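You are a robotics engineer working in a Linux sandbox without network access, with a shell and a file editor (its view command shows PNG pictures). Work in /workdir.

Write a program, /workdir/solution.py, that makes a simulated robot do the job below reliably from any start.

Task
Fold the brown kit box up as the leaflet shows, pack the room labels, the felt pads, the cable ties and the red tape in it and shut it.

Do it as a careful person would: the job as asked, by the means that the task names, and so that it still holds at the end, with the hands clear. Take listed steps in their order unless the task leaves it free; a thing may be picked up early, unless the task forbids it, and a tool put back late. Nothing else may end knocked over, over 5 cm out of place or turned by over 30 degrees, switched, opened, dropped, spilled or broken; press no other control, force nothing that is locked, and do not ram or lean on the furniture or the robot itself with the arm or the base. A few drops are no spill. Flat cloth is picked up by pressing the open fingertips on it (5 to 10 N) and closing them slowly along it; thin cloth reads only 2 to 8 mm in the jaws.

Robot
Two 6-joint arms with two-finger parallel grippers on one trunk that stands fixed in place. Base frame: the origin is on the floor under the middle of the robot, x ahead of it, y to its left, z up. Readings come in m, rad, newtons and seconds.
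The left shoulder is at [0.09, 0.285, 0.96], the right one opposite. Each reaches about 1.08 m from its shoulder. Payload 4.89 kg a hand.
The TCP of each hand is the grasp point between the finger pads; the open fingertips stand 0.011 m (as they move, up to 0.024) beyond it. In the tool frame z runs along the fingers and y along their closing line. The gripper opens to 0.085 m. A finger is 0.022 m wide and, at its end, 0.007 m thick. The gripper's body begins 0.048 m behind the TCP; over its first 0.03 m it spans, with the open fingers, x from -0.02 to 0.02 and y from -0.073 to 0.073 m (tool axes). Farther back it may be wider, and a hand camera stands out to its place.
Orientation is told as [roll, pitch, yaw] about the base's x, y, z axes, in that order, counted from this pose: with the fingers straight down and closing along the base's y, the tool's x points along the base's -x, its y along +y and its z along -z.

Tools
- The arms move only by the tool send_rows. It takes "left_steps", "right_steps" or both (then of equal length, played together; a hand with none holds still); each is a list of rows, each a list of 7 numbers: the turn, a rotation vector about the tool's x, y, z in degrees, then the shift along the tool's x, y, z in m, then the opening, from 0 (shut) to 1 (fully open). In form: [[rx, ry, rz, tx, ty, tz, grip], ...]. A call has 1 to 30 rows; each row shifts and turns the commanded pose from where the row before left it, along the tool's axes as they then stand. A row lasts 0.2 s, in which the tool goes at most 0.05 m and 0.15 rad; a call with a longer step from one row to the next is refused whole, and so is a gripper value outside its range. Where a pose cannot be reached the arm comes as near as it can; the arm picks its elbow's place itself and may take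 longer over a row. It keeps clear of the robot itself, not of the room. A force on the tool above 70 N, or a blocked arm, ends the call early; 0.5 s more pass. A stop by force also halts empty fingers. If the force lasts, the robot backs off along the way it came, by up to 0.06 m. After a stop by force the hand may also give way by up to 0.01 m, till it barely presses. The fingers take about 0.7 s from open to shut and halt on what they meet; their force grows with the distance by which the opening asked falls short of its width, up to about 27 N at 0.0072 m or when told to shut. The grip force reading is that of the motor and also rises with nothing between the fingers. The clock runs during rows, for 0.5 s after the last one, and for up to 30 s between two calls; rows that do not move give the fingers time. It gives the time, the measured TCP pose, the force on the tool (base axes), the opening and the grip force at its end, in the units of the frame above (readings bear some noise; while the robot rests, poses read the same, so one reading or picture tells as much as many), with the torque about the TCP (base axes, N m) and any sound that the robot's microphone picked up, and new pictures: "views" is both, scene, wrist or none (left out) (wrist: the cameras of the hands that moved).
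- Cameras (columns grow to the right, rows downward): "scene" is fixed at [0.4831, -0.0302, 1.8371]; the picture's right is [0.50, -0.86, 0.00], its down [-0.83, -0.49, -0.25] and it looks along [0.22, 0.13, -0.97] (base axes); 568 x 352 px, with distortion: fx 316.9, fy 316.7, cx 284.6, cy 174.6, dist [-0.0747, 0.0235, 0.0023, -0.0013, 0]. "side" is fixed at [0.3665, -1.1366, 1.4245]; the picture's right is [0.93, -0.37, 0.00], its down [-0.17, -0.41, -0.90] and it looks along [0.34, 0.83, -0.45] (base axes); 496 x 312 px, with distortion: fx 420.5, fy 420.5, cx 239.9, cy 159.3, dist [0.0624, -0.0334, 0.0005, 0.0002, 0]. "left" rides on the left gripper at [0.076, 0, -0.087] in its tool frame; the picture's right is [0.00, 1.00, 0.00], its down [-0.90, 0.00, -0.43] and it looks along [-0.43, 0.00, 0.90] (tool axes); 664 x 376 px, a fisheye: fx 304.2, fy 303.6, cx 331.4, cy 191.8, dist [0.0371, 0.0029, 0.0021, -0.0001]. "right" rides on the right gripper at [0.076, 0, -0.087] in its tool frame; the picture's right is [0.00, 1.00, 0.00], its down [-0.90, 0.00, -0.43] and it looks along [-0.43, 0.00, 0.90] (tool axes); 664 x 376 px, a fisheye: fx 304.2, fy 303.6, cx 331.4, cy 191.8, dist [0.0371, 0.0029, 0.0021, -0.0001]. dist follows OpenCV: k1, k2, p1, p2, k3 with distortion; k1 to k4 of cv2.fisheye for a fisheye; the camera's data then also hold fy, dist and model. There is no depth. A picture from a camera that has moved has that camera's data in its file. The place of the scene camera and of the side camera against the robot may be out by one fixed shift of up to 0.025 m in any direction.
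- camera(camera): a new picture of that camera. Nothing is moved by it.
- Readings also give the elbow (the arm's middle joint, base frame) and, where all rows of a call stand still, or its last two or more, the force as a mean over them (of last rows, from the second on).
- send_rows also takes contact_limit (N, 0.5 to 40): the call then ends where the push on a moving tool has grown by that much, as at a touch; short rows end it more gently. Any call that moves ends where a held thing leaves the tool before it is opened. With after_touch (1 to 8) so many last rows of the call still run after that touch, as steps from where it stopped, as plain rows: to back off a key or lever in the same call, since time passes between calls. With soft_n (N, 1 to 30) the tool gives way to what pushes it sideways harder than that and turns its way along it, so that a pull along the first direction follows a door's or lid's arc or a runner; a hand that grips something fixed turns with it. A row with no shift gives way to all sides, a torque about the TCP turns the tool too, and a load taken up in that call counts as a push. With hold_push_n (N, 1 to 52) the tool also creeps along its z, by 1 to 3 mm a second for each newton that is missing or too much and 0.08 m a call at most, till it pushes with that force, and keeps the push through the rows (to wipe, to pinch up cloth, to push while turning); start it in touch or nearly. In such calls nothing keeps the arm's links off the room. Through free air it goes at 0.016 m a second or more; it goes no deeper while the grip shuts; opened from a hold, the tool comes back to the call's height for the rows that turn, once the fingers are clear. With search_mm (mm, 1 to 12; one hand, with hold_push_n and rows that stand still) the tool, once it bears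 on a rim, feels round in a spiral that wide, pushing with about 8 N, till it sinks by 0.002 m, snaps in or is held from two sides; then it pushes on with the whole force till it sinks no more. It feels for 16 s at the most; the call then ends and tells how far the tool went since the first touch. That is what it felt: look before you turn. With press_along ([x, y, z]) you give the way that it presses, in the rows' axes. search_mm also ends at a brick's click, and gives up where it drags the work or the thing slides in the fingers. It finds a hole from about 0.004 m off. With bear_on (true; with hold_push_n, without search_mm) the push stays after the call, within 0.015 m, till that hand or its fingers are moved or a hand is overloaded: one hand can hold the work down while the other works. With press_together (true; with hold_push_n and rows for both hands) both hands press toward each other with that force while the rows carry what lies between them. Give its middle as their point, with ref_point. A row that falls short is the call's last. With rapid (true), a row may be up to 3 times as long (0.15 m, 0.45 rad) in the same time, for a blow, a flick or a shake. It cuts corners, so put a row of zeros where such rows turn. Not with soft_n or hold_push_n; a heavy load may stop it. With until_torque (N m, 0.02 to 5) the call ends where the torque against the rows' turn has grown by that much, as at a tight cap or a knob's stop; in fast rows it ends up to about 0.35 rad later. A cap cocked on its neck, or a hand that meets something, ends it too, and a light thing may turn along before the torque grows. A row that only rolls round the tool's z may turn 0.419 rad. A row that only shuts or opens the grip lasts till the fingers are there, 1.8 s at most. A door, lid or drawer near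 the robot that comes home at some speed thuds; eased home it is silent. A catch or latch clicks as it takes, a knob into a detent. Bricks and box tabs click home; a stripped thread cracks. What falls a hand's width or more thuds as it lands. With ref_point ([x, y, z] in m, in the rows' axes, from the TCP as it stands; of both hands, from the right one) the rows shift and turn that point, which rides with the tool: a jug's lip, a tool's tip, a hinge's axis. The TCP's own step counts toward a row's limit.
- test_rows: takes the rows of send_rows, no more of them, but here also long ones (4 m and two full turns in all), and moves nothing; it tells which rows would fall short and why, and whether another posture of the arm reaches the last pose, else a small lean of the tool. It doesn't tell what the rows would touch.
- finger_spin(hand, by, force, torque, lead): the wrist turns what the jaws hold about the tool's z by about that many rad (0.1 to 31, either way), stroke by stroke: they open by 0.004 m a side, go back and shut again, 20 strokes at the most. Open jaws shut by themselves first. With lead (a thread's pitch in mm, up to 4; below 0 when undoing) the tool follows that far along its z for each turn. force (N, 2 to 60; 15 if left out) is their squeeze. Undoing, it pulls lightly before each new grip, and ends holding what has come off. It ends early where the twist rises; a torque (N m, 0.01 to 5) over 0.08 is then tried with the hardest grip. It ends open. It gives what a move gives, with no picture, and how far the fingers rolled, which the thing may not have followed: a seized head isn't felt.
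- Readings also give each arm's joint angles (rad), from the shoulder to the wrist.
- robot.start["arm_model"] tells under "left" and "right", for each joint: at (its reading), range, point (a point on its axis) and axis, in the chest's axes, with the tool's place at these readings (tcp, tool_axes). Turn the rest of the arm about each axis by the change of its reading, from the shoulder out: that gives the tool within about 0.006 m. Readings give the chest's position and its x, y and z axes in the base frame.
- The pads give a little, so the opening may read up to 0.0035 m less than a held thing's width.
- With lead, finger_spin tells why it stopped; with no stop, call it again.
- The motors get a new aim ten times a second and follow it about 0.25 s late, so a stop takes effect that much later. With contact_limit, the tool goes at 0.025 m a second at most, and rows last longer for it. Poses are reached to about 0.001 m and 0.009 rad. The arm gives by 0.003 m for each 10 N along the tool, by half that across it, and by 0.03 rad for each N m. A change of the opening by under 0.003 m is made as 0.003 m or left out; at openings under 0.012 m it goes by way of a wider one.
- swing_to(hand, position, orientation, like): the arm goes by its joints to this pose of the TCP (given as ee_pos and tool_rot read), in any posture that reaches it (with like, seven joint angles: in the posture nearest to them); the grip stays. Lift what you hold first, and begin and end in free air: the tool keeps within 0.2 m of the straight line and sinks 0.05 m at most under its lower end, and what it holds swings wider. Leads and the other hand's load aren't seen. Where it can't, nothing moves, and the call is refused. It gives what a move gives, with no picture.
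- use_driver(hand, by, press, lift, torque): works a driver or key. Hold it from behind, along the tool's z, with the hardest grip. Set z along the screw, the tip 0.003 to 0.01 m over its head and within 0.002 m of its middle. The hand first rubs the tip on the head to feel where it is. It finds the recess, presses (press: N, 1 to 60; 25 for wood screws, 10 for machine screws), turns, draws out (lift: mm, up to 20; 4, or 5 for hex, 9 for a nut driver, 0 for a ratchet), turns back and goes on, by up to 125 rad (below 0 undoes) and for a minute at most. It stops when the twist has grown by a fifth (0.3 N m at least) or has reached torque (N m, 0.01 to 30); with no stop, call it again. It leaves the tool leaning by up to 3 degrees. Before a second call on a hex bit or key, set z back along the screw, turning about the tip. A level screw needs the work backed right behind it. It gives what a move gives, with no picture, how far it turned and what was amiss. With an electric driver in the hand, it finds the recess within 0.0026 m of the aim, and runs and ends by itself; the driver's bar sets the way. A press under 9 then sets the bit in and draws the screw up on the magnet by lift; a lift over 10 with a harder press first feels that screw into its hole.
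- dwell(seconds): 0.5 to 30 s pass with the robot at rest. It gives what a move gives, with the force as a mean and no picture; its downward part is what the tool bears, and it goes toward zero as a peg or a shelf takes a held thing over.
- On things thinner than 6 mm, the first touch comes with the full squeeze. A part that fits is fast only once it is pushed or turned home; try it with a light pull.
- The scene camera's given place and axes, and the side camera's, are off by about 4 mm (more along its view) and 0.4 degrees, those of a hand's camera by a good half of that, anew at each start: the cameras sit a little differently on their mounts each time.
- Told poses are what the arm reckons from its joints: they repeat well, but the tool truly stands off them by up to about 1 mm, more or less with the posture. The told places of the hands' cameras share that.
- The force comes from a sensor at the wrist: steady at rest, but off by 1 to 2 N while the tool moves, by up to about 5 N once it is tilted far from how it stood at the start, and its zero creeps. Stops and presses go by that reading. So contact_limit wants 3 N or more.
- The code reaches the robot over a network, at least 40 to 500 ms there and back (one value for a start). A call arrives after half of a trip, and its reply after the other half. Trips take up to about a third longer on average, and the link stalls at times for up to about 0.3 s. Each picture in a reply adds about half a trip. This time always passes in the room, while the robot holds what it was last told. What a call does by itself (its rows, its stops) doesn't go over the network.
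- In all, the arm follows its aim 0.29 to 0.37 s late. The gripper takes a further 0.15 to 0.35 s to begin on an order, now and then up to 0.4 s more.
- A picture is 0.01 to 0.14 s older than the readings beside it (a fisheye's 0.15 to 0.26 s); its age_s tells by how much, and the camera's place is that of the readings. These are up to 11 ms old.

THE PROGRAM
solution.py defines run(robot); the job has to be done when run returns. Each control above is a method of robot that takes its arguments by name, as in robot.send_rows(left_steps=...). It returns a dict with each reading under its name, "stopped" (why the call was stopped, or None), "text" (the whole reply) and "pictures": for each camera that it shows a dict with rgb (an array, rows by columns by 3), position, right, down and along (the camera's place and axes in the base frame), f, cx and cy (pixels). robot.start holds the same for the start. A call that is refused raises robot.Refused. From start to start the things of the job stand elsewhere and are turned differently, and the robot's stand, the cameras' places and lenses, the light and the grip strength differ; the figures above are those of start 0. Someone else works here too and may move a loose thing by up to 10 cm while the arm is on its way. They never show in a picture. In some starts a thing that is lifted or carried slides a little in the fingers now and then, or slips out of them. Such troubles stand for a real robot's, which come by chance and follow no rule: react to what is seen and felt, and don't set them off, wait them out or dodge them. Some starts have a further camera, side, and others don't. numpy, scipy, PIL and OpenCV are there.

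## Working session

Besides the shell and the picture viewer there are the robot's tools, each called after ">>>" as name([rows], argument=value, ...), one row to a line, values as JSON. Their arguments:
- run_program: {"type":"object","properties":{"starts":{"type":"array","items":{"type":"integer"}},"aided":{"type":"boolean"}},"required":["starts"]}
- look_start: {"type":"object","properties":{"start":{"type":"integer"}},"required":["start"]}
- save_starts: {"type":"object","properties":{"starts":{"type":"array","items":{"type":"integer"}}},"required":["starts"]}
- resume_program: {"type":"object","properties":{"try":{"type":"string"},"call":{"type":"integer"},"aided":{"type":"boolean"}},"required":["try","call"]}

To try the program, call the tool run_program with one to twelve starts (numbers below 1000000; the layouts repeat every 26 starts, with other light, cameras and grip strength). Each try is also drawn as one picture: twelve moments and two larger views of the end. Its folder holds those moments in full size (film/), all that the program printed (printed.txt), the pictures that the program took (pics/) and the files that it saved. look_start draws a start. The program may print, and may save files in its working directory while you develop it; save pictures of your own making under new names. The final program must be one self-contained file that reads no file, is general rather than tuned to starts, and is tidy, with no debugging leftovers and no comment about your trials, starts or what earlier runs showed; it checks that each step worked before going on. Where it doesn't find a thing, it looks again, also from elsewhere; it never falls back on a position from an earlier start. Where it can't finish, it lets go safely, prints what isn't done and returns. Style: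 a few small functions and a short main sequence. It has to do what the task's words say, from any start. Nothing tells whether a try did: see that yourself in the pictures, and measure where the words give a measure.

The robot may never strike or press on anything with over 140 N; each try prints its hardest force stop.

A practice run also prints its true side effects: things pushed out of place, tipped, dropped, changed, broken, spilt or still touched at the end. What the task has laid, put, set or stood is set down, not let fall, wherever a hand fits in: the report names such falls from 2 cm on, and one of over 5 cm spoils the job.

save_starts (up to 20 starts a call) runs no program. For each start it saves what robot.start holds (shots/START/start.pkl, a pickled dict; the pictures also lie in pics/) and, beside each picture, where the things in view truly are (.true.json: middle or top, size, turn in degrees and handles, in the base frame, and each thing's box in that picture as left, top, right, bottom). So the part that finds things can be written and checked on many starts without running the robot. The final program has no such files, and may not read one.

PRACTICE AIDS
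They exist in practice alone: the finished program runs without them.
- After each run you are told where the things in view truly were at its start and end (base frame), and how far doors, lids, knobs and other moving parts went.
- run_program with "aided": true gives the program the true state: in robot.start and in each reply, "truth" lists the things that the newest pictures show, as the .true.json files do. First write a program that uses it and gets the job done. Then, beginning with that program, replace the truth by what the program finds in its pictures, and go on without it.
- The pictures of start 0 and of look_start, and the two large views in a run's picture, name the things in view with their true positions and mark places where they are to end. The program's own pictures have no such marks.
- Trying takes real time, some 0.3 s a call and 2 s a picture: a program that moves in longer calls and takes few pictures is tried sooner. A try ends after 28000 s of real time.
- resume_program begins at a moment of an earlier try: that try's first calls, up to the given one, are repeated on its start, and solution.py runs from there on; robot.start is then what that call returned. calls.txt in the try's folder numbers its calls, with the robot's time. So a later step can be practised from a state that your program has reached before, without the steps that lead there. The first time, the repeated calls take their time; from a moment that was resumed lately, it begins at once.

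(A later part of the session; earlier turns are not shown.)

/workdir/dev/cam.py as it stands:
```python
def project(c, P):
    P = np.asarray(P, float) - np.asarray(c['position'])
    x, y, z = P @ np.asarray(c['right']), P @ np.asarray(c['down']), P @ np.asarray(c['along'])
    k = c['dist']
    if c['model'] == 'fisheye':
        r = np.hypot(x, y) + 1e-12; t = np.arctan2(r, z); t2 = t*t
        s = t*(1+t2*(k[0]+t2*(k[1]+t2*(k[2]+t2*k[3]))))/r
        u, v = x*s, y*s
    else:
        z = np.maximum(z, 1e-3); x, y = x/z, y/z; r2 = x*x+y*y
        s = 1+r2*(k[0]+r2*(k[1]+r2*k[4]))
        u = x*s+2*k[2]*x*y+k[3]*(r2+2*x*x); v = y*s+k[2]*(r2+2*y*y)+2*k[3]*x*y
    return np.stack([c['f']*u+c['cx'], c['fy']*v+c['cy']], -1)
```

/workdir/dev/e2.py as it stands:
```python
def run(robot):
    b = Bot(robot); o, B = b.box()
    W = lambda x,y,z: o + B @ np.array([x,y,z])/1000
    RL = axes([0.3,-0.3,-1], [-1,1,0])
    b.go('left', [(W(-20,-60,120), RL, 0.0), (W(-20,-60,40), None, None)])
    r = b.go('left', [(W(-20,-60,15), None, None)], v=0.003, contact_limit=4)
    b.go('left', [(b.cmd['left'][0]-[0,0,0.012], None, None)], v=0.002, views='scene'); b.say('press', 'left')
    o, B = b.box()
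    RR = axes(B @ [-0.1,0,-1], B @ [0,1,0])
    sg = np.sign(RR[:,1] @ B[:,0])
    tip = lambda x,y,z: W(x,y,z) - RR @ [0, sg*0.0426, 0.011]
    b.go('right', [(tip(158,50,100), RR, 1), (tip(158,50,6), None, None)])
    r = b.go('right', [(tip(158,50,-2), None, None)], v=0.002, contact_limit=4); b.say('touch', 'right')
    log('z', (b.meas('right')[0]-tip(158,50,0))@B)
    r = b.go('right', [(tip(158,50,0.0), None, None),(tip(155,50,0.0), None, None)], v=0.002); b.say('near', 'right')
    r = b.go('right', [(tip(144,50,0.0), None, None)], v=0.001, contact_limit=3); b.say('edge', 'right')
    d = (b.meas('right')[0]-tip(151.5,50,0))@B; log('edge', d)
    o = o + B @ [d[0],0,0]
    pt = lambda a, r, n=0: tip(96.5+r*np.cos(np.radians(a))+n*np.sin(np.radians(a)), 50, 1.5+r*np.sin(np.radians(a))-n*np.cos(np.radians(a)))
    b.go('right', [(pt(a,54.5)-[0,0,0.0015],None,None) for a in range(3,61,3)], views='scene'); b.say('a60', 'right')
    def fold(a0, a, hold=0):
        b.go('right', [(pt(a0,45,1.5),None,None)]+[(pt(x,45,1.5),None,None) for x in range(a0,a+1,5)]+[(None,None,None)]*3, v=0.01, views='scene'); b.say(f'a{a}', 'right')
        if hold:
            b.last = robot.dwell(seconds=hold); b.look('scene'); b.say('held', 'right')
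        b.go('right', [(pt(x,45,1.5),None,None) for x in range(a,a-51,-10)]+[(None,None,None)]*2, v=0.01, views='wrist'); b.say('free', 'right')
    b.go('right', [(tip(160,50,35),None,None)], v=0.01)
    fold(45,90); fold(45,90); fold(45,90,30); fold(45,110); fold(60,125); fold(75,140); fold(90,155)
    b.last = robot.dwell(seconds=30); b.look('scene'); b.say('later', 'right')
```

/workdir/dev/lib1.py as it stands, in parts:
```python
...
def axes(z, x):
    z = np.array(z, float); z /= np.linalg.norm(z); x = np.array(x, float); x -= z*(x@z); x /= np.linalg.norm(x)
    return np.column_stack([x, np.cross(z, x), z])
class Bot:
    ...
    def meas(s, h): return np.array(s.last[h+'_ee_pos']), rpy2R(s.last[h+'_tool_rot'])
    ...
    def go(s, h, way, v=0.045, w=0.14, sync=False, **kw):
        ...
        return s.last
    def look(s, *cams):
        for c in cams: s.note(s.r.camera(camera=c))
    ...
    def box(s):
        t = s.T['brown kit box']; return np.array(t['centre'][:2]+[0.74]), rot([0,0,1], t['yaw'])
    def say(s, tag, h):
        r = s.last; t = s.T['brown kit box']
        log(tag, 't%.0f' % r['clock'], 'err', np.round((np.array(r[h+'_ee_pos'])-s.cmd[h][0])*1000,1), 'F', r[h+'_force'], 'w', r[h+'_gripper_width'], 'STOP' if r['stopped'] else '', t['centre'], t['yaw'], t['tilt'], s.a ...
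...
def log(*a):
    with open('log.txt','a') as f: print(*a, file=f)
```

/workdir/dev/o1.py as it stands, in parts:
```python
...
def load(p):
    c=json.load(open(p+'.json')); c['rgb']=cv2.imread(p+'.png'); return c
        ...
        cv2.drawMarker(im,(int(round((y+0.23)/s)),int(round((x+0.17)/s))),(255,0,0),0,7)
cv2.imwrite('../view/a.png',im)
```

>>> run_program(starts=[1], aided=true)

```text
start 1: the program ran to its end; ended at 133 s after 27 calls; force stops 0; side effects: sundries box is still touched; picture: runs/008_start1/film.png
truly, at the start (base frame, m): brown kit box middle [0.831, 0.005, 0.741], turned 179.0 degrees; room labels middle [0.89, 0.394, 0.753], turned -89.0 degrees; brown kit box inside top [0.831, 0.004, 0.743], turned 179.0 degrees; felt pads middle [0.821, 0.341, 0.754], turned -97.0 degrees; cable ties middle [0.694, 0.386, 0.753], turned -90.0 degrees; red tape middle [0.762, 0.408, 0.753], turned -92.0 degrees; brown kit box right back ear middle [0.706, -0.106, 0.741], turned to 0.0 degrees (shut 90.0, open 0.0); brown kit box right side middle [0.707, 0.007, 0.741], turned to 0.0 degrees (shut 90.0, open 0.0); brown kit box right lid wing middle [0.715, -0.22, 0.741], turned to 0.0 degrees (shut 90.0, open 0.0); brown kit box right front ear middle [0.708, 0.119, 0.741], turned to -0.0 degrees (shut 90.0, open 0.0); brown kit box back wall middle [0.83, -0.109, 0.741], turned to -0.0 degrees (shut 90.0, open 0.0); brown kit box lid middle [0.828, -0.218, 0.741], turned to 0.0 degrees (shut 90.0, open 0.0); brown kit box front wall middle [0.832, 0.12, 0.741], turned to -0.0 degrees (shut 90.0, open 0.0); brown kit box lid flap middle [0.827, -0.322, 0.741], turned to 0.0 degrees (shut 90.0, open 0.0); brown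 kit box wall top middle [0.832, 0.151, 0.741], turned to -0.0 degrees (shut 90.0, open 0.0)
truly, at the end (base frame, m): brown kit box middle [0.831, 0.005, 0.741], turned 179.0 degrees; room labels middle [0.89, 0.394, 0.753], turned -89.0 degrees; brown kit box inside top [0.831, 0.004, 0.743], turned 179.0 degrees; felt pads middle [0.821, 0.341, 0.754], turned -97.0 degrees; cable ties middle [0.694, 0.386, 0.753], turned -90.0 degrees; red tape middle [0.762, 0.408, 0.753], turned -92.0 degrees; brown kit box front wall middle [0.832, 0.12, 0.741], turned to 0.0 degrees (shut 90.0, open 0.0); brown kit box wall top middle [0.833, 0.151, 0.741], turned to -0.0 degrees (shut 90.0, open 0.0); brown kit box back wall middle [0.83, -0.109, 0.741], turned to 0.0 degrees (shut 90.0, open 0.0); brown kit box right side middle [0.707, 0.007, 0.741], turned to 0.0 degrees (shut 90.0, open 0.0); brown kit box right back ear middle [0.706, -0.106, 0.741], turned to 0.0 degrees (shut 90.0, open 0.0); brown kit box left front ear middle [0.956, 0.117, 0.741], turned to 0.0 degrees (shut 90.0, open 0.0); brown kit box inner wall middle [0.833, 0.181, 0.741], turned to 0.0 degrees (shut 90.0, open 0.0); brown kit box left side middle [0.955, 0.004, 0.741], turned to 0.0 degrees (shut 90.0, open 0.0); brown kit box right front ear middle [0.708, 0.119, 0.741], turned to 0.0 degrees (shut 90.0, open 0.0); brown kit box lid middle [0.829, -0.218, 0.741], turned to -0.0 degrees (shut 90.0, open 0.0)
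truly, parts that move: brown kit box right back ear turns from 90 (shut) to 0 (open) degrees: 0 at the start, 0 to 0 on the way, 0 at the end; brown kit box right side turns from 90 (shut) to 0 (open) degrees: 0 at the start, 0 to 0 on the way, 0 at the end; brown kit box right lid wing turns from 90 (shut) to 0 (open) degrees: 0 at the start, 0 to 0 on the way, 0 at the end; brown kit box right front ear turns from 90 (shut) to 0 (open) degrees: -0 at the start, -0 to -0 on the way, 0 at the end; brown kit box back wall turns from 90 (shut) to 0 (open) degrees: -0 at the start, -0 to -0 on the way, 0 at the end; brown kit box lid turns from 90 (shut) to 0 (open) degrees: 0 at the start, 0 to 0 on the way, -0 at the end; brown kit box front wall turns from 90 (shut) to 0 (open) degrees: -0 at the start, -0 to -0 on the way, 0 at the end; brown kit box lid flap turns from 90 (shut) to 0 (open) degrees: 0 at the start, 0 to 0 on the way, 0 at the end
```

```bash
cd /workdir/runs; for d in $(ls -d * | tail -1); do echo $d; cat $d/log.txt; done
```

```text
008_start1
press t8 err [-0.1  0.  11.5] F [-4.5, 1.4, 20.8] w 0.0  [0.831, 0.005, 0.741] 179.0 0 {} 
touch t14 err [0. 0. 0.] F [0.4, 0.1, 1.9] w 0.0851 STOP [0.831, 0.005, 0.741] 179.0 0 {} 
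z [0.0002 0.     0.    ]
near t15 err [0.1 0.4 0.4] F [-0.2, -0.4, 0.4] w 0.0851  [0.831, 0.005, 0.741] 179.0 0 {} 
edge t17 err [0. 0. 0.] F [-0.4, -0.6, -0.4] w 0.0851 STOP [0.831, 0.005, 0.741] 179.0 0 {} 
edge [ 0.0013 -0.0003  0.0004]
a60 t22 err [-0.2 -0.1 -0.7] F [-0.3, -0.6, 0.0] w 0.0851  [0.831, 0.005, 0.741] 179.0 0 {} 
a90 t28 err [-0.2 -0.   0.4] F [0.1, -0.3, 0.2] w 0.0851  [0.831, 0.005, 0.741] 179.0 0 {} 
free t30 err [ 0.5 -0.  -0.3] F [0.4, -0.3, 0.5] w 0.0851  [0.831, 0.005, 0.741] 179.0 0 {} 
a90 t34 err [ 0.1  0.2 -0.2] F [0.3, -0.3, -0.1] w 0.0851  [0.831, 0.005, 0.741] 179.0 0 {} 
free t36 err [ 0.   0.2 -0.3] F [0.3, -0.1, 0.7] w 0.0851  [0.831, 0.005, 0.741] 179.0 0 {} 
a90 t40 err [-0.6  0.6 -0.1] F [-0.1, -0.5, -0.3] w 0.0851  [0.831, 0.005, 0.741] 179.0 0 {} 
held t71 err [-0.6  0.5  0. ] F [-0.2, -0.3, -0.3] w 0.0851  [0.831, 0.005, 0.741] 179.0 0 {} 
free t74 err [0.  0.3 0.4] F [-0.1, -0.3, -0.1] w 0.0851  [0.831, 0.005, 0.741] 179.0 0 {} 
a110 t78 err [0.1 0.2 0.1] F [0.0, -0.2, 0.2] w 0.0851  [0.831, 0.005, 0.741] 179.0 0 {} 
free t81 err [-0.1  0.5 -0.1] F [-0.4, -0.4, 0.1] w 0.0851  [0.831, 0.005, 0.741] 179.0 0 {} 
a125 t85 err [0.  0.5 0.6] F [-0.6, -0.2, 0.2] w 0.0851  [0.831, 0.005, 0.741] 179.0 0 {} 
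free t88 err [-0.2  0.1  0.3] F [0.5, -0.7, -0.8] w 0.0851  [0.831, 0.005, 0.741] 179.0 0 {} 
a140 t92 err [ 0.5 -0.   0.3] F [-0.5, -0.8, 0.3] w 0.0851  [0.831, 0.005, 0.741] 179.0 0 {} 
free t95 err [0.1 0.1 0.3] F [0.3, -0.5, -0.3] w 0.0851  [0.831, 0.005, 0.741] 179.0 0 {} 
a155 t99 err [ 0.9 -0.1  0.6] F [-0.8, -0.2, -0.2] w 0.0851  [0.831, 0.005, 0.741] 179.0 0 {} 
free t102 err [0.3 0.5 1.1] F [1.0, -0.2, 0.6] w 0.0851  [0.831, 0.005, 0.741] 179.0 0 {} 
later t133 err [0.3 0.5 1. ] F [0.7, -0.1, -0.2] w 0.0851  [0.831, 0.005, 0.741] 179.0 0 {} 
```

```bash
cd /workdir/dev; python3 - <<'EOF'
s=open('lib1.py').read()
s=s.replace("    def look(s,","""    def feel(s, h, d, f, step=0.001, most=0.02):
        d = np.array(d, float); still = [(None,None,None)]*3
        f0 = np.array(s.go(h, still)[h+'_force'])
        for k in range(int(most/step)):
            r = s.go(h, [(s.cmd[h][0]+d*step,None,None)]+still)
            F = (f0-r[h+'_force']) @ d
            if F > f: return F
        return None
    def look(s,""")
open('lib1.py','w').write(s)
s=open('e2.py').read()
s=s.replace("""    r = b.go('right', [(tip(144,50,0.0), None, None)], v=0.001, contact_limit=3); b.say('edge', 'right')
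    d = (b.meas('right')[0]-tip(151.5,50,0))@B; log('edge', d)
""","""    b.feel('right', -B[:,0], 3.5); b.say('edge', 'right')
    d = (b.cmd['right'][0]-tip(151.0,50,0))@B; log('edge', d)
""")
open('e2.py','w').write(s)
EOF
cat lib1.py e2.py > ../solution.py
```

```text
(no output)
```

>>> run_program(starts=[1], aided=true)

```text
start 1: the program ran to its end; ended at 144 s after 34 calls; force stops 0; side effects: sundries box is still touched; picture: runs/009_start1/film.png
truly, at the start (base frame, m): brown kit box middle [0.831, 0.005, 0.741], turned 179.0 degrees; room labels middle [0.89, 0.394, 0.753], turned -89.0 degrees; brown kit box inside top [0.831, 0.004, 0.743], turned 179.0 degrees; felt pads middle [0.821, 0.341, 0.754], turned -97.0 degrees; cable ties middle [0.694, 0.386, 0.753], turned -90.0 degrees; red tape middle [0.762, 0.408, 0.753], turned -92.0 degrees; brown kit box right back ear middle [0.706, -0.106, 0.741], turned to 0.0 degrees (shut 90.0, open 0.0); brown kit box right side middle [0.707, 0.007, 0.741], turned to 0.0 degrees (shut 90.0, open 0.0); brown kit box right lid wing middle [0.715, -0.22, 0.741], turned to 0.0 degrees (shut 90.0, open 0.0); brown kit box right front ear middle [0.708, 0.119, 0.741], turned to -0.0 degrees (shut 90.0, open 0.0); brown kit box back wall middle [0.83, -0.109, 0.741], turned to -0.0 degrees (shut 90.0, open 0.0); brown kit box lid middle [0.828, -0.218, 0.741], turned to 0.0 degrees (shut 90.0, open 0.0); brown kit box front wall middle [0.832, 0.12, 0.741], turned to -0.0 degrees (shut 90.0, open 0.0); brown kit box lid flap middle [0.827, -0.322, 0.741], turned to 0.0 degrees (shut 90.0, open 0.0); brown kit box wall top middle [0.832, 0.151, 0.741], turned to -0.0 degrees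 (shut 90.0, open 0.0)
truly, at the end (base frame, m): brown kit box middle [0.832, 0.005, 0.741], turned 179.0 degrees; room labels middle [0.89, 0.394, 0.753], turned -89.0 degrees; brown kit box inside top [0.832, 0.003, 0.743], turned 179.0 degrees; felt pads middle [0.821, 0.341, 0.754], turned -97.0 degrees; cable ties middle [0.694, 0.386, 0.753], turned -90.0 degrees; red tape middle [0.762, 0.408, 0.753], turned -92.0 degrees; brown kit box front wall middle [0.833, 0.119, 0.741], turned to 0.0 degrees (shut 90.0, open 0.0); brown kit box wall top middle [0.834, 0.15, 0.742], turned to -0.0 degrees (shut 90.0, open 0.0); brown kit box back wall middle [0.831, -0.109, 0.741], turned to 0.0 degrees (shut 90.0, open 0.0); brown kit box right side middle [0.708, 0.006, 0.742], turned to 0.1 degrees (shut 90.0, open 0.0); brown kit box right back ear middle [0.707, -0.106, 0.742], turned to -0.0 degrees (shut 90.0, open 0.0); brown kit box left front ear middle [0.957, 0.116, 0.742], turned to 0.0 degrees (shut 90.0, open 0.0); brown kit box inner wall middle [0.834, 0.181, 0.742], turned to -0.0 degrees (shut 90.0, open 0.0); brown kit box left side middle [0.956, 0.004, 0.741], turned to 0.0 degrees (shut 90.0, open 0.0); brown kit box right front ear middle [0.709, 0.119, 0.742], turned to 0.0 degrees (shut 90.0, open 0.0); brown kit box lid middle [0.83, -0.218, 0.742], turned to -0.0 degrees (shut 90.0, open 0.0)
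truly, parts that move: brown kit box right back ear turns from 90 (shut) to 0 (open) degrees: 0 at the start, 0 to 0 on the way, -0 at the end; brown kit box right side turns from 90 (shut) to 0 (open) degrees: 0 at the start, 0 to 0.3 on the way, 0.1 at the end; brown kit box right lid wing turns from 90 (shut) to 0 (open) degrees: 0 at the start, 0 to 0 on the way, -0 at the end; brown kit box right front ear turns from 90 (shut) to 0 (open) degrees: -0 at the start, -0 to -0 on the way, 0 at the end; brown kit box back wall turns from 90 (shut) to 0 (open) degrees: -0 at the start, -0 to -0 on the way, 0 at the end; brown kit box lid turns from 90 (shut) to 0 (open) degrees: 0 at the start, 0 to 0 on the way, -0 at the end; brown kit box front wall turns from 90 (shut) to 0 (open) degrees: -0 at the start, -0 to -0 on the way, 0 at the end; brown kit box lid flap turns from 90 (shut) to 0 (open) degrees: 0 at the start, 0 to 0 on the way, 0 at the end
```

```bash
cd /workdir/runs; for d in $(ls -d * | tail -1); do echo $d; cat $d/log.txt; done
```

```text
009_start1
press t8 err [-0.2  0.1 11.5] F [-4.1, 1.5, 20.7] w 0.0  [0.831, 0.005, 0.741] 179.0 0 {} 
touch t14 err [-0.4  0.1  1.9] F [0.3, -0.5, 2.4] w 0.0856  [0.831, 0.005, 0.741] 179.0 0 {} 
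z [ 0.0004 -0.     -0.0001]
near t16 err [-0.2  0.4  1.1] F [0.3, -0.1, 0.1] w 0.0851  [0.831, 0.005, 0.741] 179.0 0 {} 
edge t28 err [-1.8  0.3  0.3] F [-5.2, -2.0, 1.3] w 0.0851  [0.831, 0.005, 0.741] 179.0 0 {} 
edge [-0.003 -0.     0.   ]
a60 t33 err [0.  0.2 0.4] F [-0.5, 0.1, -0.3] w 0.0851  [0.832, 0.005, 0.741] 179.0 0 {} 
a90 t39 err [-0.8 -0.   1. ] F [-0.2, -0.1, 0.0] w 0.0851  [0.832, 0.005, 0.741] 179.0 0 {} 
free t42 err [-0.4 -0.   1.3] F [0.4, -0.1, 0.1] w 0.0851  [0.832, 0.005, 0.741] 179.0 0 {} 
a90 t45 err [-1.   0.4  1.1] F [0.0, 0.0, 0.2] w 0.0851  [0.832, 0.005, 0.741] 179.0 0 {} 
free t48 err [-0.5 -0.1  1.2] F [0.2, -0.3, 0.4] w 0.0851  [0.832, 0.005, 0.741] 179.0 0 {} 
a90 t52 err [-1.   0.6  1.4] F [0.0, 0.3, 0.0] w 0.0851  [0.832, 0.005, 0.741] 179.0 0 {} 
held t82 err [-1.   0.6  1.4] F [-0.2, 0.4, 0.2] w 0.0851  [0.832, 0.005, 0.741] 179.0 0 {} 
free t85 err [-0.4  0.4  1.4] F [-0.2, -0.2, -0.1] w 0.0851  [0.832, 0.005, 0.741] 179.0 0 {} 
a110 t90 err [-0.4  0.7  1.9] F [-0.3, -0.4, 0.1] w 0.0851  [0.832, 0.005, 0.741] 179.0 0 {} 
free t92 err [-0.5  0.3  1.6] F [0.3, -0.3, 0.0] w 0.0851  [0.832, 0.005, 0.741] 179.0 0 {} 
a125 t96 err [-0.2  0.3  1.7] F [-0.2, 0.1, -0.1] w 0.0851  [0.832, 0.005, 0.741] 179.0 0 {} 
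free t99 err [-0.3  0.1  1.6] F [0.1, -0.1, 0.0] w 0.0851  [0.832, 0.005, 0.741] 179.0 0 {} 
a140 t104 err [-0.1  0.5  2.2] F [-0.1, -0.2, -0.3] w 0.0851  [0.832, 0.005, 0.741] 179.0 0 {} 
free t106 err [-0.1  0.4  1.8] F [-0.1, -0.5, -0.2] w 0.0851  [0.832, 0.005, 0.741] 179.0 0 {} 
a155 t111 err [-0.3  0.5  1.6] F [0.2, 0.1, -0.2] w 0.0851  [0.832, 0.005, 0.741] 179.0 0 {} 
free t113 err [0.4 0.1 1.7] F [0.4, -0.4, -0.3] w 0.0851  [0.832, 0.005, 0.741] 179.0 0 {} 
later t144 err [-0.   0.1  2.2] F [0.8, -0.5, 0.0] w 0.0851  [0.832, 0.005, 0.741] 179.0 0 {} 
```

```bash
cd /workdir/dev; cat > e2.py <<'EOF'
def run(robot):
    b = Bot(robot); o, B = b.box()
    W = lambda x,y,z: o + B @ np.array([x,y,z])/1000
    RL = axes([0.3,-0.3,-1], [-1,1,0])
    b.go('left', [(W(-20,-60,120), RL, 0.0), (W(-20,-60,40), None, None)])
    r = b.go('left', [(W(-20,-60,15), None, None)], v=0.003, contact_limit=4)
    b.go('left', [(b.cmd['left'][0]-[0,0,0.014], None, None)], v=0.002, views='scene'); b.say('press', 'left')
    o, B = b.box()
    for tilt in (0.0, 0.08, -0.1, -0.3):
        log('tilt', tilt)
        RR = axes(B @ [tilt,0,-1], B @ [0,1,0])
        sg = np.sign(RR[:,1] @ B[:,0])
        g = 0.5 if tilt > 0 else 1
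        if tilt > 0: continue
        tip = lambda x,y,z: W(x,y,z) - RR @ [0, sg*0.0426, 0.011]
        if tilt == 0: 
            RR = axes(B @ [-0.04,0,-1], B @ [0,1,0])
        b.go('right', [(tip(158,50,30), RR, 1), (tip(158,50,6), None, None)])
        b.feel('right', [0,0,-1], 2); b.say('touch', 'right')
        log('z', (b.meas('right')[0]-tip(158,50,0))@B)
        b.go('right', [(b.cmd['right'][0]+B@[-0.005,0,0.0005], None, None)], v=0.002)
        b.feel('right', -B[:,0], 5); b.say('edge', 'right'); b.look('right')
        log('edge', (b.meas('right')[0]-tip(151.0,50,0))@B)
        p0 = b.cmd['right'][0]
        for a in (1,2,3,4,6,8,11):
            A = np.radians(a)
            b.go('right', [(p0 + B @ [-0.0555*(1-np.cos(A)),0,0.0555*np.sin(A)], None, None)]+[(None,None,None)]*3, views='wrist'); b.say(f'a{a}', 'right')
        b.go('right', [(tip(160,50,12), None, None)])
EOF
cat lib1.py e2.py > ../solution.py
```

```text
(no output)
```

>>> run_program(starts=[1], aided=true)

```text
start 1: the program ran to its end; ended at 139 s after 85 calls; force stops 0; side effects: sundries box is still touched; picture: runs/010_start1/film.png
truly, at the start (base frame, m): brown kit box middle [0.831, 0.005, 0.741], turned 179.0 degrees; room labels middle [0.89, 0.394, 0.753], turned -89.0 degrees; brown kit box inside top [0.831, 0.004, 0.743], turned 179.0 degrees; felt pads middle [0.821, 0.341, 0.754], turned -97.0 degrees; cable ties middle [0.694, 0.386, 0.753], turned -90.0 degrees; red tape middle [0.762, 0.408, 0.753], turned -92.0 degrees; brown kit box right back ear middle [0.706, -0.106, 0.741], turned to 0.0 degrees (shut 90.0, open 0.0); brown kit box right side middle [0.707, 0.007, 0.741], turned to 0.0 degrees (shut 90.0, open 0.0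); brown kit box right lid wing middle [0.715, -0.22, 0.741], turned to 0.0 degrees (shut 90.0, open 0.0); brown kit box right front ear middle [0.708, 0.119, 0.741], turned to -0.0 degrees (shut 90.0, open 0.0); brown kit box back wall middle [0.83, -0.109, 0.741], turned to -0.0 degrees (shut 90.0, open 0.0); brown kit box lid middle [0.828, -0.218, 0.741], turned to 0.0 degrees (shut 90.0, open 0.0); brown kit box front wall middle [0.832, 0.12, 0.741], turned to -0.0 degrees (shut 90.0, open 0.0); brown kit box lid flap middle [0.827, -0.322, 0.741], turned to 0.0 degrees (shut 90.0, open 0.0); brown kit box wall top middle [0.832, 0.151, 0.741], turned to -0.0 degrees (shut 90.0, open 0.0)
truly, at the end (base frame, m): brown kit box middle [0.835, 0.005, 0.741], turned -180.0 degrees; room labels middle [0.89, 0.394, 0.753], turned -89.0 degrees; brown kit box inside top [0.835, 0.003, 0.743], turned -180.0 degrees; felt pads middle [0.821, 0.341, 0.754], turned -97.0 degrees; cable ties middle [0.694, 0.386, 0.753], turned -90.0 degrees; red tape middle [0.762, 0.408, 0.753], turned -92.0 degrees; brown kit box right side middle [0.71, 0.005, 0.742], turned to 0.1 degrees (shut 90.0, open 0.0); brown kit box front wall middle [0.834, 0.119, 0.741], turned to 0.0 degrees (shut 90.0, open 0.0); brown kit box right back ear middle [0.711, -0.108, 0.742], turned to 0.0 degrees (shut 90.0, open 0.0); brown kit box wall top middle [0.834, 0.15, 0.742], turned to -0.0 degrees (shut 90.0, open 0.0); brown kit box left front ear middle [0.958, 0.118, 0.742], turned to 0.0 degrees (shut 90.0, open 0.0); brown kit box inner wall middle [0.834, 0.181, 0.742], turned to -0.0 degrees (shut 90.0, open 0.0); brown kit box left side middle [0.959, 0.006, 0.741], turned to 0.0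 degrees (shut 90.0, open 0.0); brown kit box back wall middle [0.835, -0.109, 0.741], turned to 0.0 degrees (shut 90.0, open 0.0); brown kit box right front ear middle [0.71, 0.117, 0.742], turned to 0.0 degrees (shut 90.0, open 0.0); brown kit box right lid wing middle [0.722, -0.222, 0.742], turned to -0.0 degrees (shut 90.0, open 0.0)
truly, parts that move: brown kit box right back ear turns from 90 (shut) to 0 (open) degrees: 0 at the start, 0 to 0 on the way, 0 at the end; brown kit box right side turns from 90 (shut) to 0 (open) degrees: 0 at the start, 0 to 7.8 on the way, 0.1 at the end; brown kit box right lid wing turns from 90 (shut) to 0 (open) degrees: 0 at the start, 0 to 0 on the way, -0 at the end; brown kit box right front ear turns from 90 (shut) to 0 (open) degrees: -0 at the start, -0 to -0 on the way, 0 at the end; brown kit box back wall turns from 90 (shut) to 0 (open) degrees: -0 at the start, -0 to -0 on the way, 0 at the end; brown kit box lid turns from 90 (shut) to 0 (open) degrees: 0 at the start, 0 to 0 on the way, 0 at the end; brown kit box front wall turns from 90 (shut) to 0 (open) degrees: -0 at the start, -0 to -0 on the way, 0 at the end; brown kit box lid flap turns from 90 (shut) to 0 (open) degrees: 0 at the start, 0 to 0 on the way, 0 at the end
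```

```bash
cd /workdir/runs; d=$(ls -d * | tail -1); cat $d/log.txt; cd $d/pics; python3 -c "
import cv2,glob,numpy as np
fs=sorted(glob.glob('*_right.png'))[1:]
a=[cv2.resize(cv2.imread(fs[i])[210:310,410:510],None,fx=3.5,fy=3.5,interpolation=cv2.INTER_CUBIC) for i in (0,3,8,11,16,19,21,23)]
cv2.imwrite('/workdir/view/a.png',np.vstack([np.hstack(a[:4]),np.hstack(a[4:])]))"
```

```text
press t8 err [-0.2  0.1 13.5] F [-5.1, 1.9, 22.5] w 0.0  [0.831, 0.005, 0.741] 179.0 0 {} 
tilt 0.0
touch t27 err [0.4 0.9 1.9] F [-0.4, 0.1, 3.9] w 0.0851  [0.831, 0.005, 0.741] 179.0 0 {} 
z [-0.0004 -0.0009 -0.0001]
edge t38 err [-1.3  0.4  1.2] F [-7.5, -1.0, 2.5] w 0.0856  [0.832, 0.005, 0.741] 180.0 0 {} 
edge [-0.0017 -0.0004 -0.0003]
a1 t40 err [-0.9  0.4  0.2] F [-6.6, -2.2, 0.9] w 0.0851  [0.832, 0.005, 0.741] 180.0 0 {} 
a2 t42 err [-0.8  0.5 -0. ] F [-6.5, -2.2, -0.3] w 0.0851  [0.833, 0.005, 0.741] 180.0 0 {} 
a3 t44 err [-0.7  0.5 -0.5] F [-6.1, -1.8, -0.3] w 0.0851  [0.833, 0.005, 0.741] 180.0 0 {'right side': 1.1} 
a4 t45 err [-0.7  0.6 -0.6] F [-6.3, -2.0, -0.4] w 0.0851  [0.833, 0.005, 0.741] 180.0 0 {'right side': 1.9} 
a6 t47 err [-0.6  0.4 -1.1] F [-5.3, -2.0, -0.5] w 0.0851  [0.833, 0.005, 0.741] 180.0 0 {'right side': 3.4} 
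a8 t49 err [-0.7  0.3 -0.8] F [-5.2, -2.2, -1.5] w 0.0851  [0.833, 0.005, 0.741] 180.0 0 {'right side': 5.5} 
a11 t50 err [-0.9  0.5 -1.2] F [-4.6, -1.3, -2.2] w 0.0851  [0.833, 0.005, 0.741] 180.0 0 {'right side': 7.8} 
tilt 0.08
tilt -0.1
touch t67 err [0.8 0.7 2.2] F [0.0, -2.7, 3.5] w 0.0851  [0.833, 0.005, 0.741] 180.0 0 {} 
z [-0.0007 -0.0007  0.0002]
edge t83 err [-2.5  1.3  1. ] F [-10.3, -1.5, 4.4] w 0.0856  [0.833, 0.005, 0.741] 180.0 0 {} 
edge [-0.0034 -0.0012 -0.0005]
a1 t85 err [-2.7  1.4  0.2] F [-10.0, -1.7, 4.1] w 0.0856  [0.833, 0.005, 0.741] 180.0 0 {} 
a2 t87 err [-2.3  1.1 -0.5] F [-9.2, -1.5, 0.6] w 0.0856  [0.834, 0.005, 0.741] 180.0 0 {} 
a3 t88 err [-2.1  0.9 -1.3] F [-8.8, -1.7, 1.2] w 0.0856  [0.834, 0.005, 0.741] 180.0 0 {} 
a4 t90 err [-2.2  0.8 -1.6] F [-6.2, -1.1, -0.2] w 0.0851  [0.834, 0.005, 0.741] 180.0 0 {'right side': 0.7} 
a6 t92 err [-2.2  0.8 -1.7] F [-7.9, -2.2, -0.7] w 0.0851  [0.834, 0.005, 0.741] 180.0 0 {'right side': 2.8} 
a8 t94 err [-2.2  0.7 -1.5] F [-5.8, -0.9, -1.3] w 0.0851  [0.834, 0.005, 0.741] 180.0 0 {'right side': 4.8} 
a11 t95 err [-2.3  0.7 -1.7] F [-7.3, -2.5, -1.4] w 0.0851  [0.834, 0.005, 0.741] 180.0 0 {'right side': 7.6} 
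tilt -0.3
touch t109 err [1.2 0.7 1.3] F [-0.4, 0.3, 2.8] w 0.0851  [0.834, 0.005, 0.741] 180.0 0 {} 
z [-0.0012 -0.0007  0.0013]
edge t125 err [-1.   0.9  0.2] F [-6.9, -0.4, 2.1] w 0.0851  [0.834, 0.005, 0.741] 180.0 0 {} 
edge [-0.005  -0.0009  0.0007]
a1 t127 err [-1.   0.7 -0.5] F [-7.2, -0.4, 0.9] w 0.0851  [0.834, 0.005, 0.741] -180.0 0 {} 
a2 t129 err [-0.8  0.5 -1.1] F [-7.1, -0.8, -0.7] w 0.0851  [0.834, 0.005, 0.741] -180.0 0 {} 
a3 t130 err [-0.9  0.6 -0.6] F [-5.5, -2.3, -0.8] w 0.0851  [0.834, 0.005, 0.741] -180.0 0 {'right side': 1.7} 
a4 t132 err [-0.8  0.6 -1.1] F [-4.9, -2.3, -0.7] w 0.0851  [0.834, 0.005, 0.741] -180.0 0 {'right side': 2.0} 
a6 t134 err [-0.4  0.4 -1. ] F [-5.8, -0.7, -1.5] w 0.0851  [0.835, 0.005, 0.741] -180.0 0 {'right side': 4.3} 
a8 t136 err [-0.5  0.4 -1.2] F [-4.8, -1.9, -2.0] w 0.0851  [0.835, 0.005, 0.741] -180.0 0 {'right side': 6.1} 
a11 t137 err [0.6 0.8 0.3] F [-0.2, -0.4, -0.5] w 0.0851  [0.835, 0.005, 0.741] -180.0 0 {} 
```

View /workdir/view/a.png

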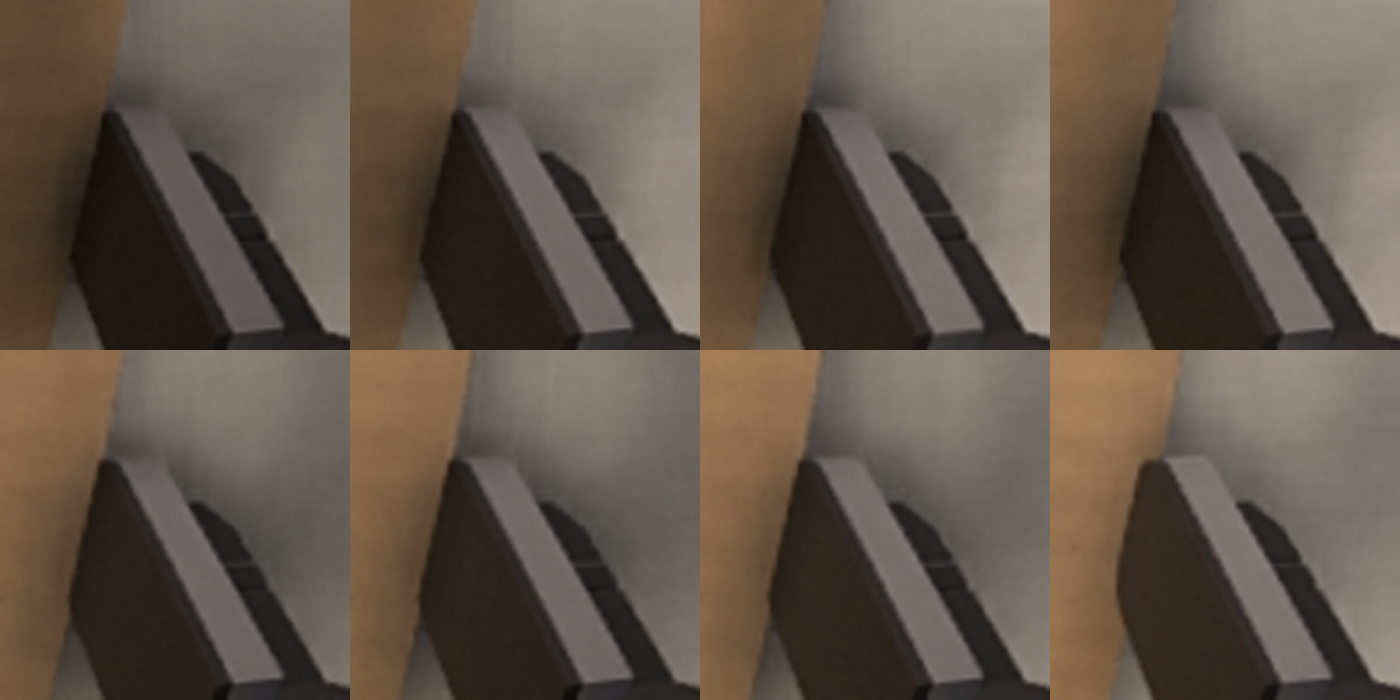

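```bash
cd /workdir/dev; cat > e2.py <<'EOF'
def run(robot):
    b = Bot(robot); o, B = b.box()
    W = lambda x,y,z: o + B @ np.array([x,y,z])/1000
    RL = axes([0.3,-0.3,-1], [-1,1,0])
    b.go('left', [(W(-20,-50,120), RL, 0.0), (W(-20,-50,40), None, None)])
    r = b.go('left', [(W(-20,-50,15), None, None)], v=0.003, contact_limit=4)
    b.go('left', [(b.cmd['left'][0]-[0,0,0.016], None, None)], v=0.002, views='scene'); b.say('press', 'left')
    RR = axes(B @ [-0.05,0,-1], B @ [0,1,0])
    sg = np.sign(RR[:,1] @ B[:,0])
    Y = 50
    tip = lambda x,y,z: W(x,y,z) - RR @ [0, sg*0.0426, 0.011]
    pt = lambda a, r, n=0: tip(96.5+r*np.cos(np.radians(a))+n*np.sin(np.radians(a)), Y, 1.5+r*np.sin(np.radians(a))-n*np.cos(np.radians(a)))
    b.go('right', [(tip(160,Y,100), RR, 1), (tip(160,Y,12), None, None)])
    for pre, dz, da in ((3,2,2),(5,2,2),(7,2,2),(5,2,5),(5,4,3),(5,3,3)):
        o, B = b.box()
        top = 24 if dz != 3 else 60
        way = [(tip(158,Y,3),None,None),(tip(158,Y,-dz),None,None),(None,None,None)]+[(tip(x,Y,-dz),None,None) for x in np.linspace(156,151-pre,5)]+[(None,None,None)]*2
        b.go('right', way); b.say(f'pre{pre} dz{dz} da{da}', 'right')
        b.go('right', [(pt(a,54.5-pre)-[0,0,0.0015+dz/1000],None,None) for a in range(da,top+1,da)]+[(None,None,None)]*2, views='wrist'); b.say('   up', 'right')
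        if top < 30: b.go('right', [(b.cmd['right'][0]+B@[0.02,0,0], None, None), (tip(165,Y,12), None, None)], views='wrist'); b.say('   off', 'right')
    o, B = b.box()
    def fold(a0, a, hold=0):
        b.go('right', [(pt(a0,45,1.5),None,None)]+[(pt(x,45,1.5),None,None) for x in range(a0,a+1,5)]+[(None,None,None)]*3, v=0.01, views='wrist'); b.say(f'a{a}', 'right')
        if hold:
            b.last = robot.dwell(seconds=hold); b.look('right'); b.say('held', 'right')
        b.go('right', [(pt(x,45,1.5),None,None) for x in range(a,a-51,-10)]+[(None,None,None)]*2, v=0.01, views='wrist'); b.say('free', 'right')
    b.go('right', [(tip(160,Y,35),None,None),(tip(160,Y,15),None,None)], v=0.01, views='wrist'); b.say('free', 'right')
    fold(25,90); fold(45,90); fold(45,90,30); fold(45,110); fold(60,125); fold(75,140); fold(90,155)
    b.last = robot.dwell(seconds=30); b.look('scene'); b.say('later', 'right')
EOF
cat lib1.py e2.py > ../solution.py
```

```text
(no output)
```

>>> run_program(starts=[1], aided=true)

```text
start 1: the program ran to its end; ended at 171 s after 40 calls; force stops 0; side effects: sundries box is still touched; sundries box right side is still touched; picture: runs/011_start1/film.png
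truly, at the start (base frame, m): brown kit box middle [0.831, 0.005, 0.741], turned 179.0 degrees; room labels middle [0.89, 0.394, 0.753], turned -89.0 degrees; brown kit box inside top [0.831, 0.004, 0.743], turned 179.0 degrees; felt pads middle [0.821, 0.341, 0.754], turned -97.0 degrees; cable ties middle [0.694, 0.386, 0.753], turned -90.0 degrees; red tape middle [0.762, 0.408, 0.753], turned -92.0 degrees; brown kit box right back ear middle [0.706, -0.106, 0.741], turned to 0.0 degrees (shut 90.0, open 0.0); brown kit box right side middle [0.707, 0.007, 0.741], turned to 0.0 degrees (shut 90.0, open 0.0); brown kit box right lid wing middle [0.715, -0.22, 0.741], turned to 0.0 degrees (shut 90.0, open 0.0); brown kit box right front ear middle [0.708, 0.119, 0.741], turned to -0.0 degrees (shut 90.0, open 0.0); brown kit box back wall middle [0.83, -0.109, 0.741], turned to -0.0 degrees (shut 90.0, open 0.0); brown kit box lid middle [0.828, -0.218, 0.741], turned to 0.0 degrees (shut 90.0, open 0.0); brown kit box front wall middle [0.832, 0.12, 0.741], turned to -0.0 degrees (shut 90.0, open 0.0); brown kit box lid flap middle [0.827, -0.322, 0.741], turned to 0.0 degrees (shut 90.0, open 0.0); brown kit box wall top middle [0.832, 0.151, 0.741], turned to -0.0 degrees (shut 90.0, open 0.0)
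truly, at the end (base frame, m): brown kit box middle [0.84, 0.005, 0.741], turned -176.0 degrees; room labels middle [0.89, 0.394, 0.753], turned -89.0 degrees; brown kit box inside top [0.84, 0.004, 0.743], turned -176.0 degrees; felt pads middle [0.821, 0.341, 0.754], turned -97.0 degrees; cable ties middle [0.694, 0.386, 0.753], turned -90.0 degrees; red tape middle [0.762, 0.408, 0.753], turned -92.0 degrees; brown kit box front wall middle [0.832, 0.119, 0.742], turned to 0.1 degrees (shut 90.0, open 0.0); brown kit box right side middle [0.752, -0.001, 0.768], turned to 106.5 degrees (shut 90.0, open 0.0); brown kit box right back ear middle [0.754, -0.113, 0.769], turned to -10.5 degrees (shut 90.0, open 0.0); brown kit box back wall middle [0.848, -0.109, 0.741], turned to 0.0 degrees (shut 90.0, open 0.0); brown kit box wall top middle [0.83, 0.15, 0.742], turned to -0.0 degrees (shut 90.0, open 0.0); brown kit box left side middle [0.964, 0.014, 0.742], turned to 0.1 degrees (shut 90.0, open 0.0); brown kit box left front ear middle [0.956, 0.126, 0.742], turned to 0.0 degrees (shut 90.0, open 0.0); brown kit box right front ear middle [0.739, 0.111, 0.769], turned to -10.5 degrees (shut 90.0, open 0.0); brown kit box inner wall middle [0.828, 0.18, 0.742], turned to -0.0 degrees (shut 90.0, open 0.0); brown kit box lid middle [0.855, -0.218, 0.742], turned to -0.0 degrees (shut 90.0, open 0.0)
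truly, parts that move: brown kit box right back ear turns from 90 (shut) to 0 (open) degrees: 0 at the start, -27.9 to 0 on the way, -10.5 at the end; brown kit box right side turns from 90 (shut) to 0 (open) degrees: 0 at the start, 0 to 147.2 on the way, 106.5 at the end; brown kit box right lid wing turns from 90 (shut) to 0 (open) degrees: 0 at the start, 0 to 0 on the way, 0 at the end; brown kit box right front ear turns from 90 (shut) to 0 (open) degrees: -0 at the start, -28 to -0 on the way, -10.5 at the end; brown kit box back wall turns from 90 (shut) to 0 (open) degrees: -0 at the start, -0 to -0 on the way, 0 at the end; brown kit box lid turns from 90 (shut) to 0 (open) degrees: 0 at the start, 0 to 0 on the way, -0 at the end; brown kit box front wall turns from 90 (shut) to 0 (open) degrees: -0 at the start, -0 to 0.1 on the way, 0.1 at the end; brown kit box lid flap turns from 90 (shut) to 0 (open) degrees: 0 at the start, 0 to 0 on the way, 0 at the end
```

```bash
cd /workdir/runs; d=$(ls -d * | tail -1); cat $d/log.txt
```

```text
press t8 err [-0.2  0.  15.4] F [-5.4, 1.9, 25.9] w 0.0  [0.831, 0.005, 0.741] 179.0 0 {} 
pre3 dz2 da2 t15 err [-2.1  0.   1.8] F [-5.5, -0.6, 2.2] w 0.0856  [0.831, 0.005, 0.741] 179.0 0 {} 
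   up t20 err [0.1 0.6 0.2] F [-0.3, -0.5, -0.1] w 0.0851  [0.832, 0.005, 0.741] 180.0 0 {} 
   off t21 err [0.5 0.  0.1] F [0.1, -0.2, 0.2] w 0.0851  [0.832, 0.005, 0.741] 180.0 0 {} 
pre5 dz2 da2 t24 err [-3.2  0.1  1.4] F [-11.4, -1.8, 4.6] w 0.0856  [0.833, 0.005, 0.741] 180.0 0 {} 
   up t28 err [ 0.2 -0.2  0.5] F [-0.2, -0.2, 0.0] w 0.0851  [0.835, 0.005, 0.741] -180.0 0 {} 
   off t29 err [ 0.4 -0.2  0.2] F [-0.2, -0.1, -0.1] w 0.0851  [0.835, 0.005, 0.741] -180.0 0 {} 
pre7 dz2 da2 t32 err [-4.2 -0.6  1.2] F [-13.8, -3.5, 5.1] w 0.0856  [0.837, 0.006, 0.741] -179.0 0 {} 
   up t35 err [-3.6 -1.4 -1.4] F [-13.8, -4.4, 0.1] w 0.0856  [0.838, 0.006, 0.741] -179.0 0 {'right side': 17.5} 
   off t37 err [0.7 0.3 0.3] F [0.3, 0.2, 0.4] w 0.0851  [0.838, 0.006, 0.741] -179.0 0 {'right side': 2.1} 
pre5 dz2 da5 t40 err [-4.   0.2  1.2] F [-14.3, -3.0, 5.6] w 0.0856  [0.838, 0.006, 0.741] -179.0 0 {'right side': 2.0} 
   up t42 err [-3.6 -1.1 -1.4] F [-13.0, -3.3, -0.7] w 0.0856  [0.839, 0.006, 0.741] -178.0 0 {'right side': 17.0} 
   off t43 err [0.8 0.  0.6] F [0.1, -0.4, 0.3] w 0.0851  [0.839, 0.006, 0.741] -178.0 0 {'right side': 2.8} 
pre5 dz4 da3 t46 err [-4.4  0.3  3.3] F [-17.3, -2.0, 9.1] w 0.0856  [0.839, 0.006, 0.741] -178.0 0 {'right side': 2.8} 
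   up t49 err [-4.1 -1.6 -1.9] F [-15.0, -5.6, 0.3] w 0.0856  [0.841, 0.006, 0.741] -177.0 0 {'right side': 18.9} 
   off t50 err [1.  0.3 0.4] F [0.1, -0.2, 0.1] w 0.0851  [0.84, 0.006, 0.741] -177.0 0 {'right side': 3.7} 
pre5 dz3 da3 t53 err [-4.7  0.2  2.3] F [-16.3, -2.4, 7.0] w 0.0856  [0.84, 0.006, 0.741] -177.0 0 {'right side': 3.6} 
   up t58 err [-0.6  0.1  1.2] F [-6.3, -1.1, 3.1] w 0.0856  [0.842, 0.006, 0.741] -177.0 0 {'right side': 61.3} 
free t60 err [ 0.9  0.1 -0.2] F [0.1, -0.2, 0.4] w 0.0851  [0.841, 0.006, 0.741] -177.0 0 {'right side': 28.9} 
a90 t66 err [-0.5 -0.7 -0.7] F [-4.1, -0.9, -1.5] w 0.0851  [0.841, 0.006, 0.741] -177.0 0 {'right side': 90.3} 
free t68 err [ 0.7 -0.1  0.2] F [-0.2, -0.2, -0.2] w 0.0851  [0.841, 0.006, 0.741] -177.0 0 {'right side': 52.6} 
a90 t72 err [-0.1 -0.6 -0.5] F [-3.6, 0.1, -0.4] w 0.0851  [0.841, 0.006, 0.741] -176.0 0 {'right side': 90.8} 
free t74 err [ 0.5 -0.3  0.3] F [0.4, -0.6, 0.1] w 0.0851  [0.841, 0.006, 0.741] -176.0 0 {'right side': 52.5} 
a90 t78 err [-0.1 -0.4 -0.4] F [-3.1, -0.8, 0.6] w 0.0851  [0.841, 0.006, 0.741] -176.0 0 {'right side': 90.9} 
held t109 err [-0.  -0.8 -0.4] F [-3.1, -1.8, 0.6] w 0.0851  [0.841, 0.006, 0.741] -176.0 0 {'right side': 91.3} 
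free t111 err [ 0.3 -0.1  0.4] F [0.4, 0.3, 0.0] w 0.0851  [0.841, 0.006, 0.741] -176.0 0 {'right side': 52.9} 
a110 t116 err [-0.7 -0.1 -0.2] F [-3.9, 0.3, 0.3] w 0.0851  [0.841, 0.005, 0.741] -176.0 0 {'right side': 109.8} 
free t118 err [-0.2  0.1  0.5] F [-0.4, 0.2, 0.3] w 0.0851  [0.84, 0.005, 0.741] -176.0 0 {'right side': 66.8} 
a125 t123 err [-0.3  0.2  0.4] F [-3.3, -0.2, 1.0] w 0.0851  [0.84, 0.005, 0.741] -176.0 0 {'right side': 124.4} 
free t126 err [0.  0.4 0.1] F [-0.4, -0.5, 0.4] w 0.0851  [0.84, 0.005, 0.741] -176.0 0 {'right side': 78.9} 
a140 t130 err [-1.5  0.7  1.7] F [-3.7, 0.6, 3.4] w 0.0851  [0.84, 0.005, 0.741] -176.0 0 {'right back ear': -3.5, 'right side': 136.4, 'right front ear': -3.5} 
free t132 err [-0.1  0.7 -0.5] F [-0.5, -0.3, -0.4] w 0.0851  [0.84, 0.005, 0.741] -176.0 0 {'right back ear': -1.0, 'right side': 91.9, 'right front ear': -1.0} 
a155 t137 err [-2.2  0.7  3.9] F [-9.4, -2.6, 8.5] w 0.0856  [0.84, 0.005, 0.741] -176.0 0 {'right back ear': -27.9, 'right side': 147.2, 'right front ear': -28.0} 
free t140 err [ 0.2  0.6 -0.4] F [-0.7, -0.5, 0.3] w 0.0851  [0.84, 0.005, 0.741] -176.0 0 {'right back ear': -10.5, 'right side': 106.4, 'right front ear': -10.6} 
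later t170 err [ 0.2  0.5 -0.3] F [-1.6, -0.6, -0.2] w 0.0851  [0.84, 0.005, 0.741] -176.0 0 {'right back ear': -10.5, 'right side': 106.5, 'right front ear': -10.5} 
```

```bash
cd /workdir/dev; cat > o2.py <<'EOF'
import numpy as np, cv2, json, pickle,sys
exec(open('cam.py').read())
s=0.003
X,Y=np.meshgrid(np.arange(1.3,0.0,-s),np.arange(0.8,-1.15,-s),indexing='ij')
P=np.stack([X,Y,X*0+0.742],-1)
px=lambda x,y:(int((0.8-y)/s),int((1.3-x)/s))
ims=[]
for n in map(int,sys.argv[1:]):
    c=pickle.load(open(f'../shots/{n}/start.pkl','rb'))['pictures']['scene']; uv=project(c,P).astype(np.float32)
    im=cv2.remap(c['rgb'][:,:,::-1].copy(),uv[...,0],uv[...,1],cv2.INTER_CUBIC)
    for y,col in ((0.42,(255,0,0)),(-0.42,(0,0,255))):
        cv2.circle(im,px(0.06,y),int(0.92/s),col,1); cv2.circle(im,px(0.06,y),int(1.05/s),col,1)
    for x in np.arange(0.2,1.3,0.2):
        for y in np.arange(-1,0.8,0.2): cv2.drawMarker(im,px(x,y),(0,255,0),0,5)
    cv2.drawMarker(im,px(0.8,0),(0,255,0),0,15)
    cv2.putText(im,str(n),(5,25),0,0.9,(0,0,255),2); ims.append(im)
cv2.imwrite('../view/a.png',np.vstack([np.hstack(ims[i:i+2]) for i in range(0,len(ims),2)]))
EOF
python3 o2.py 3 24 12 9
```

```text
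(no output)
```

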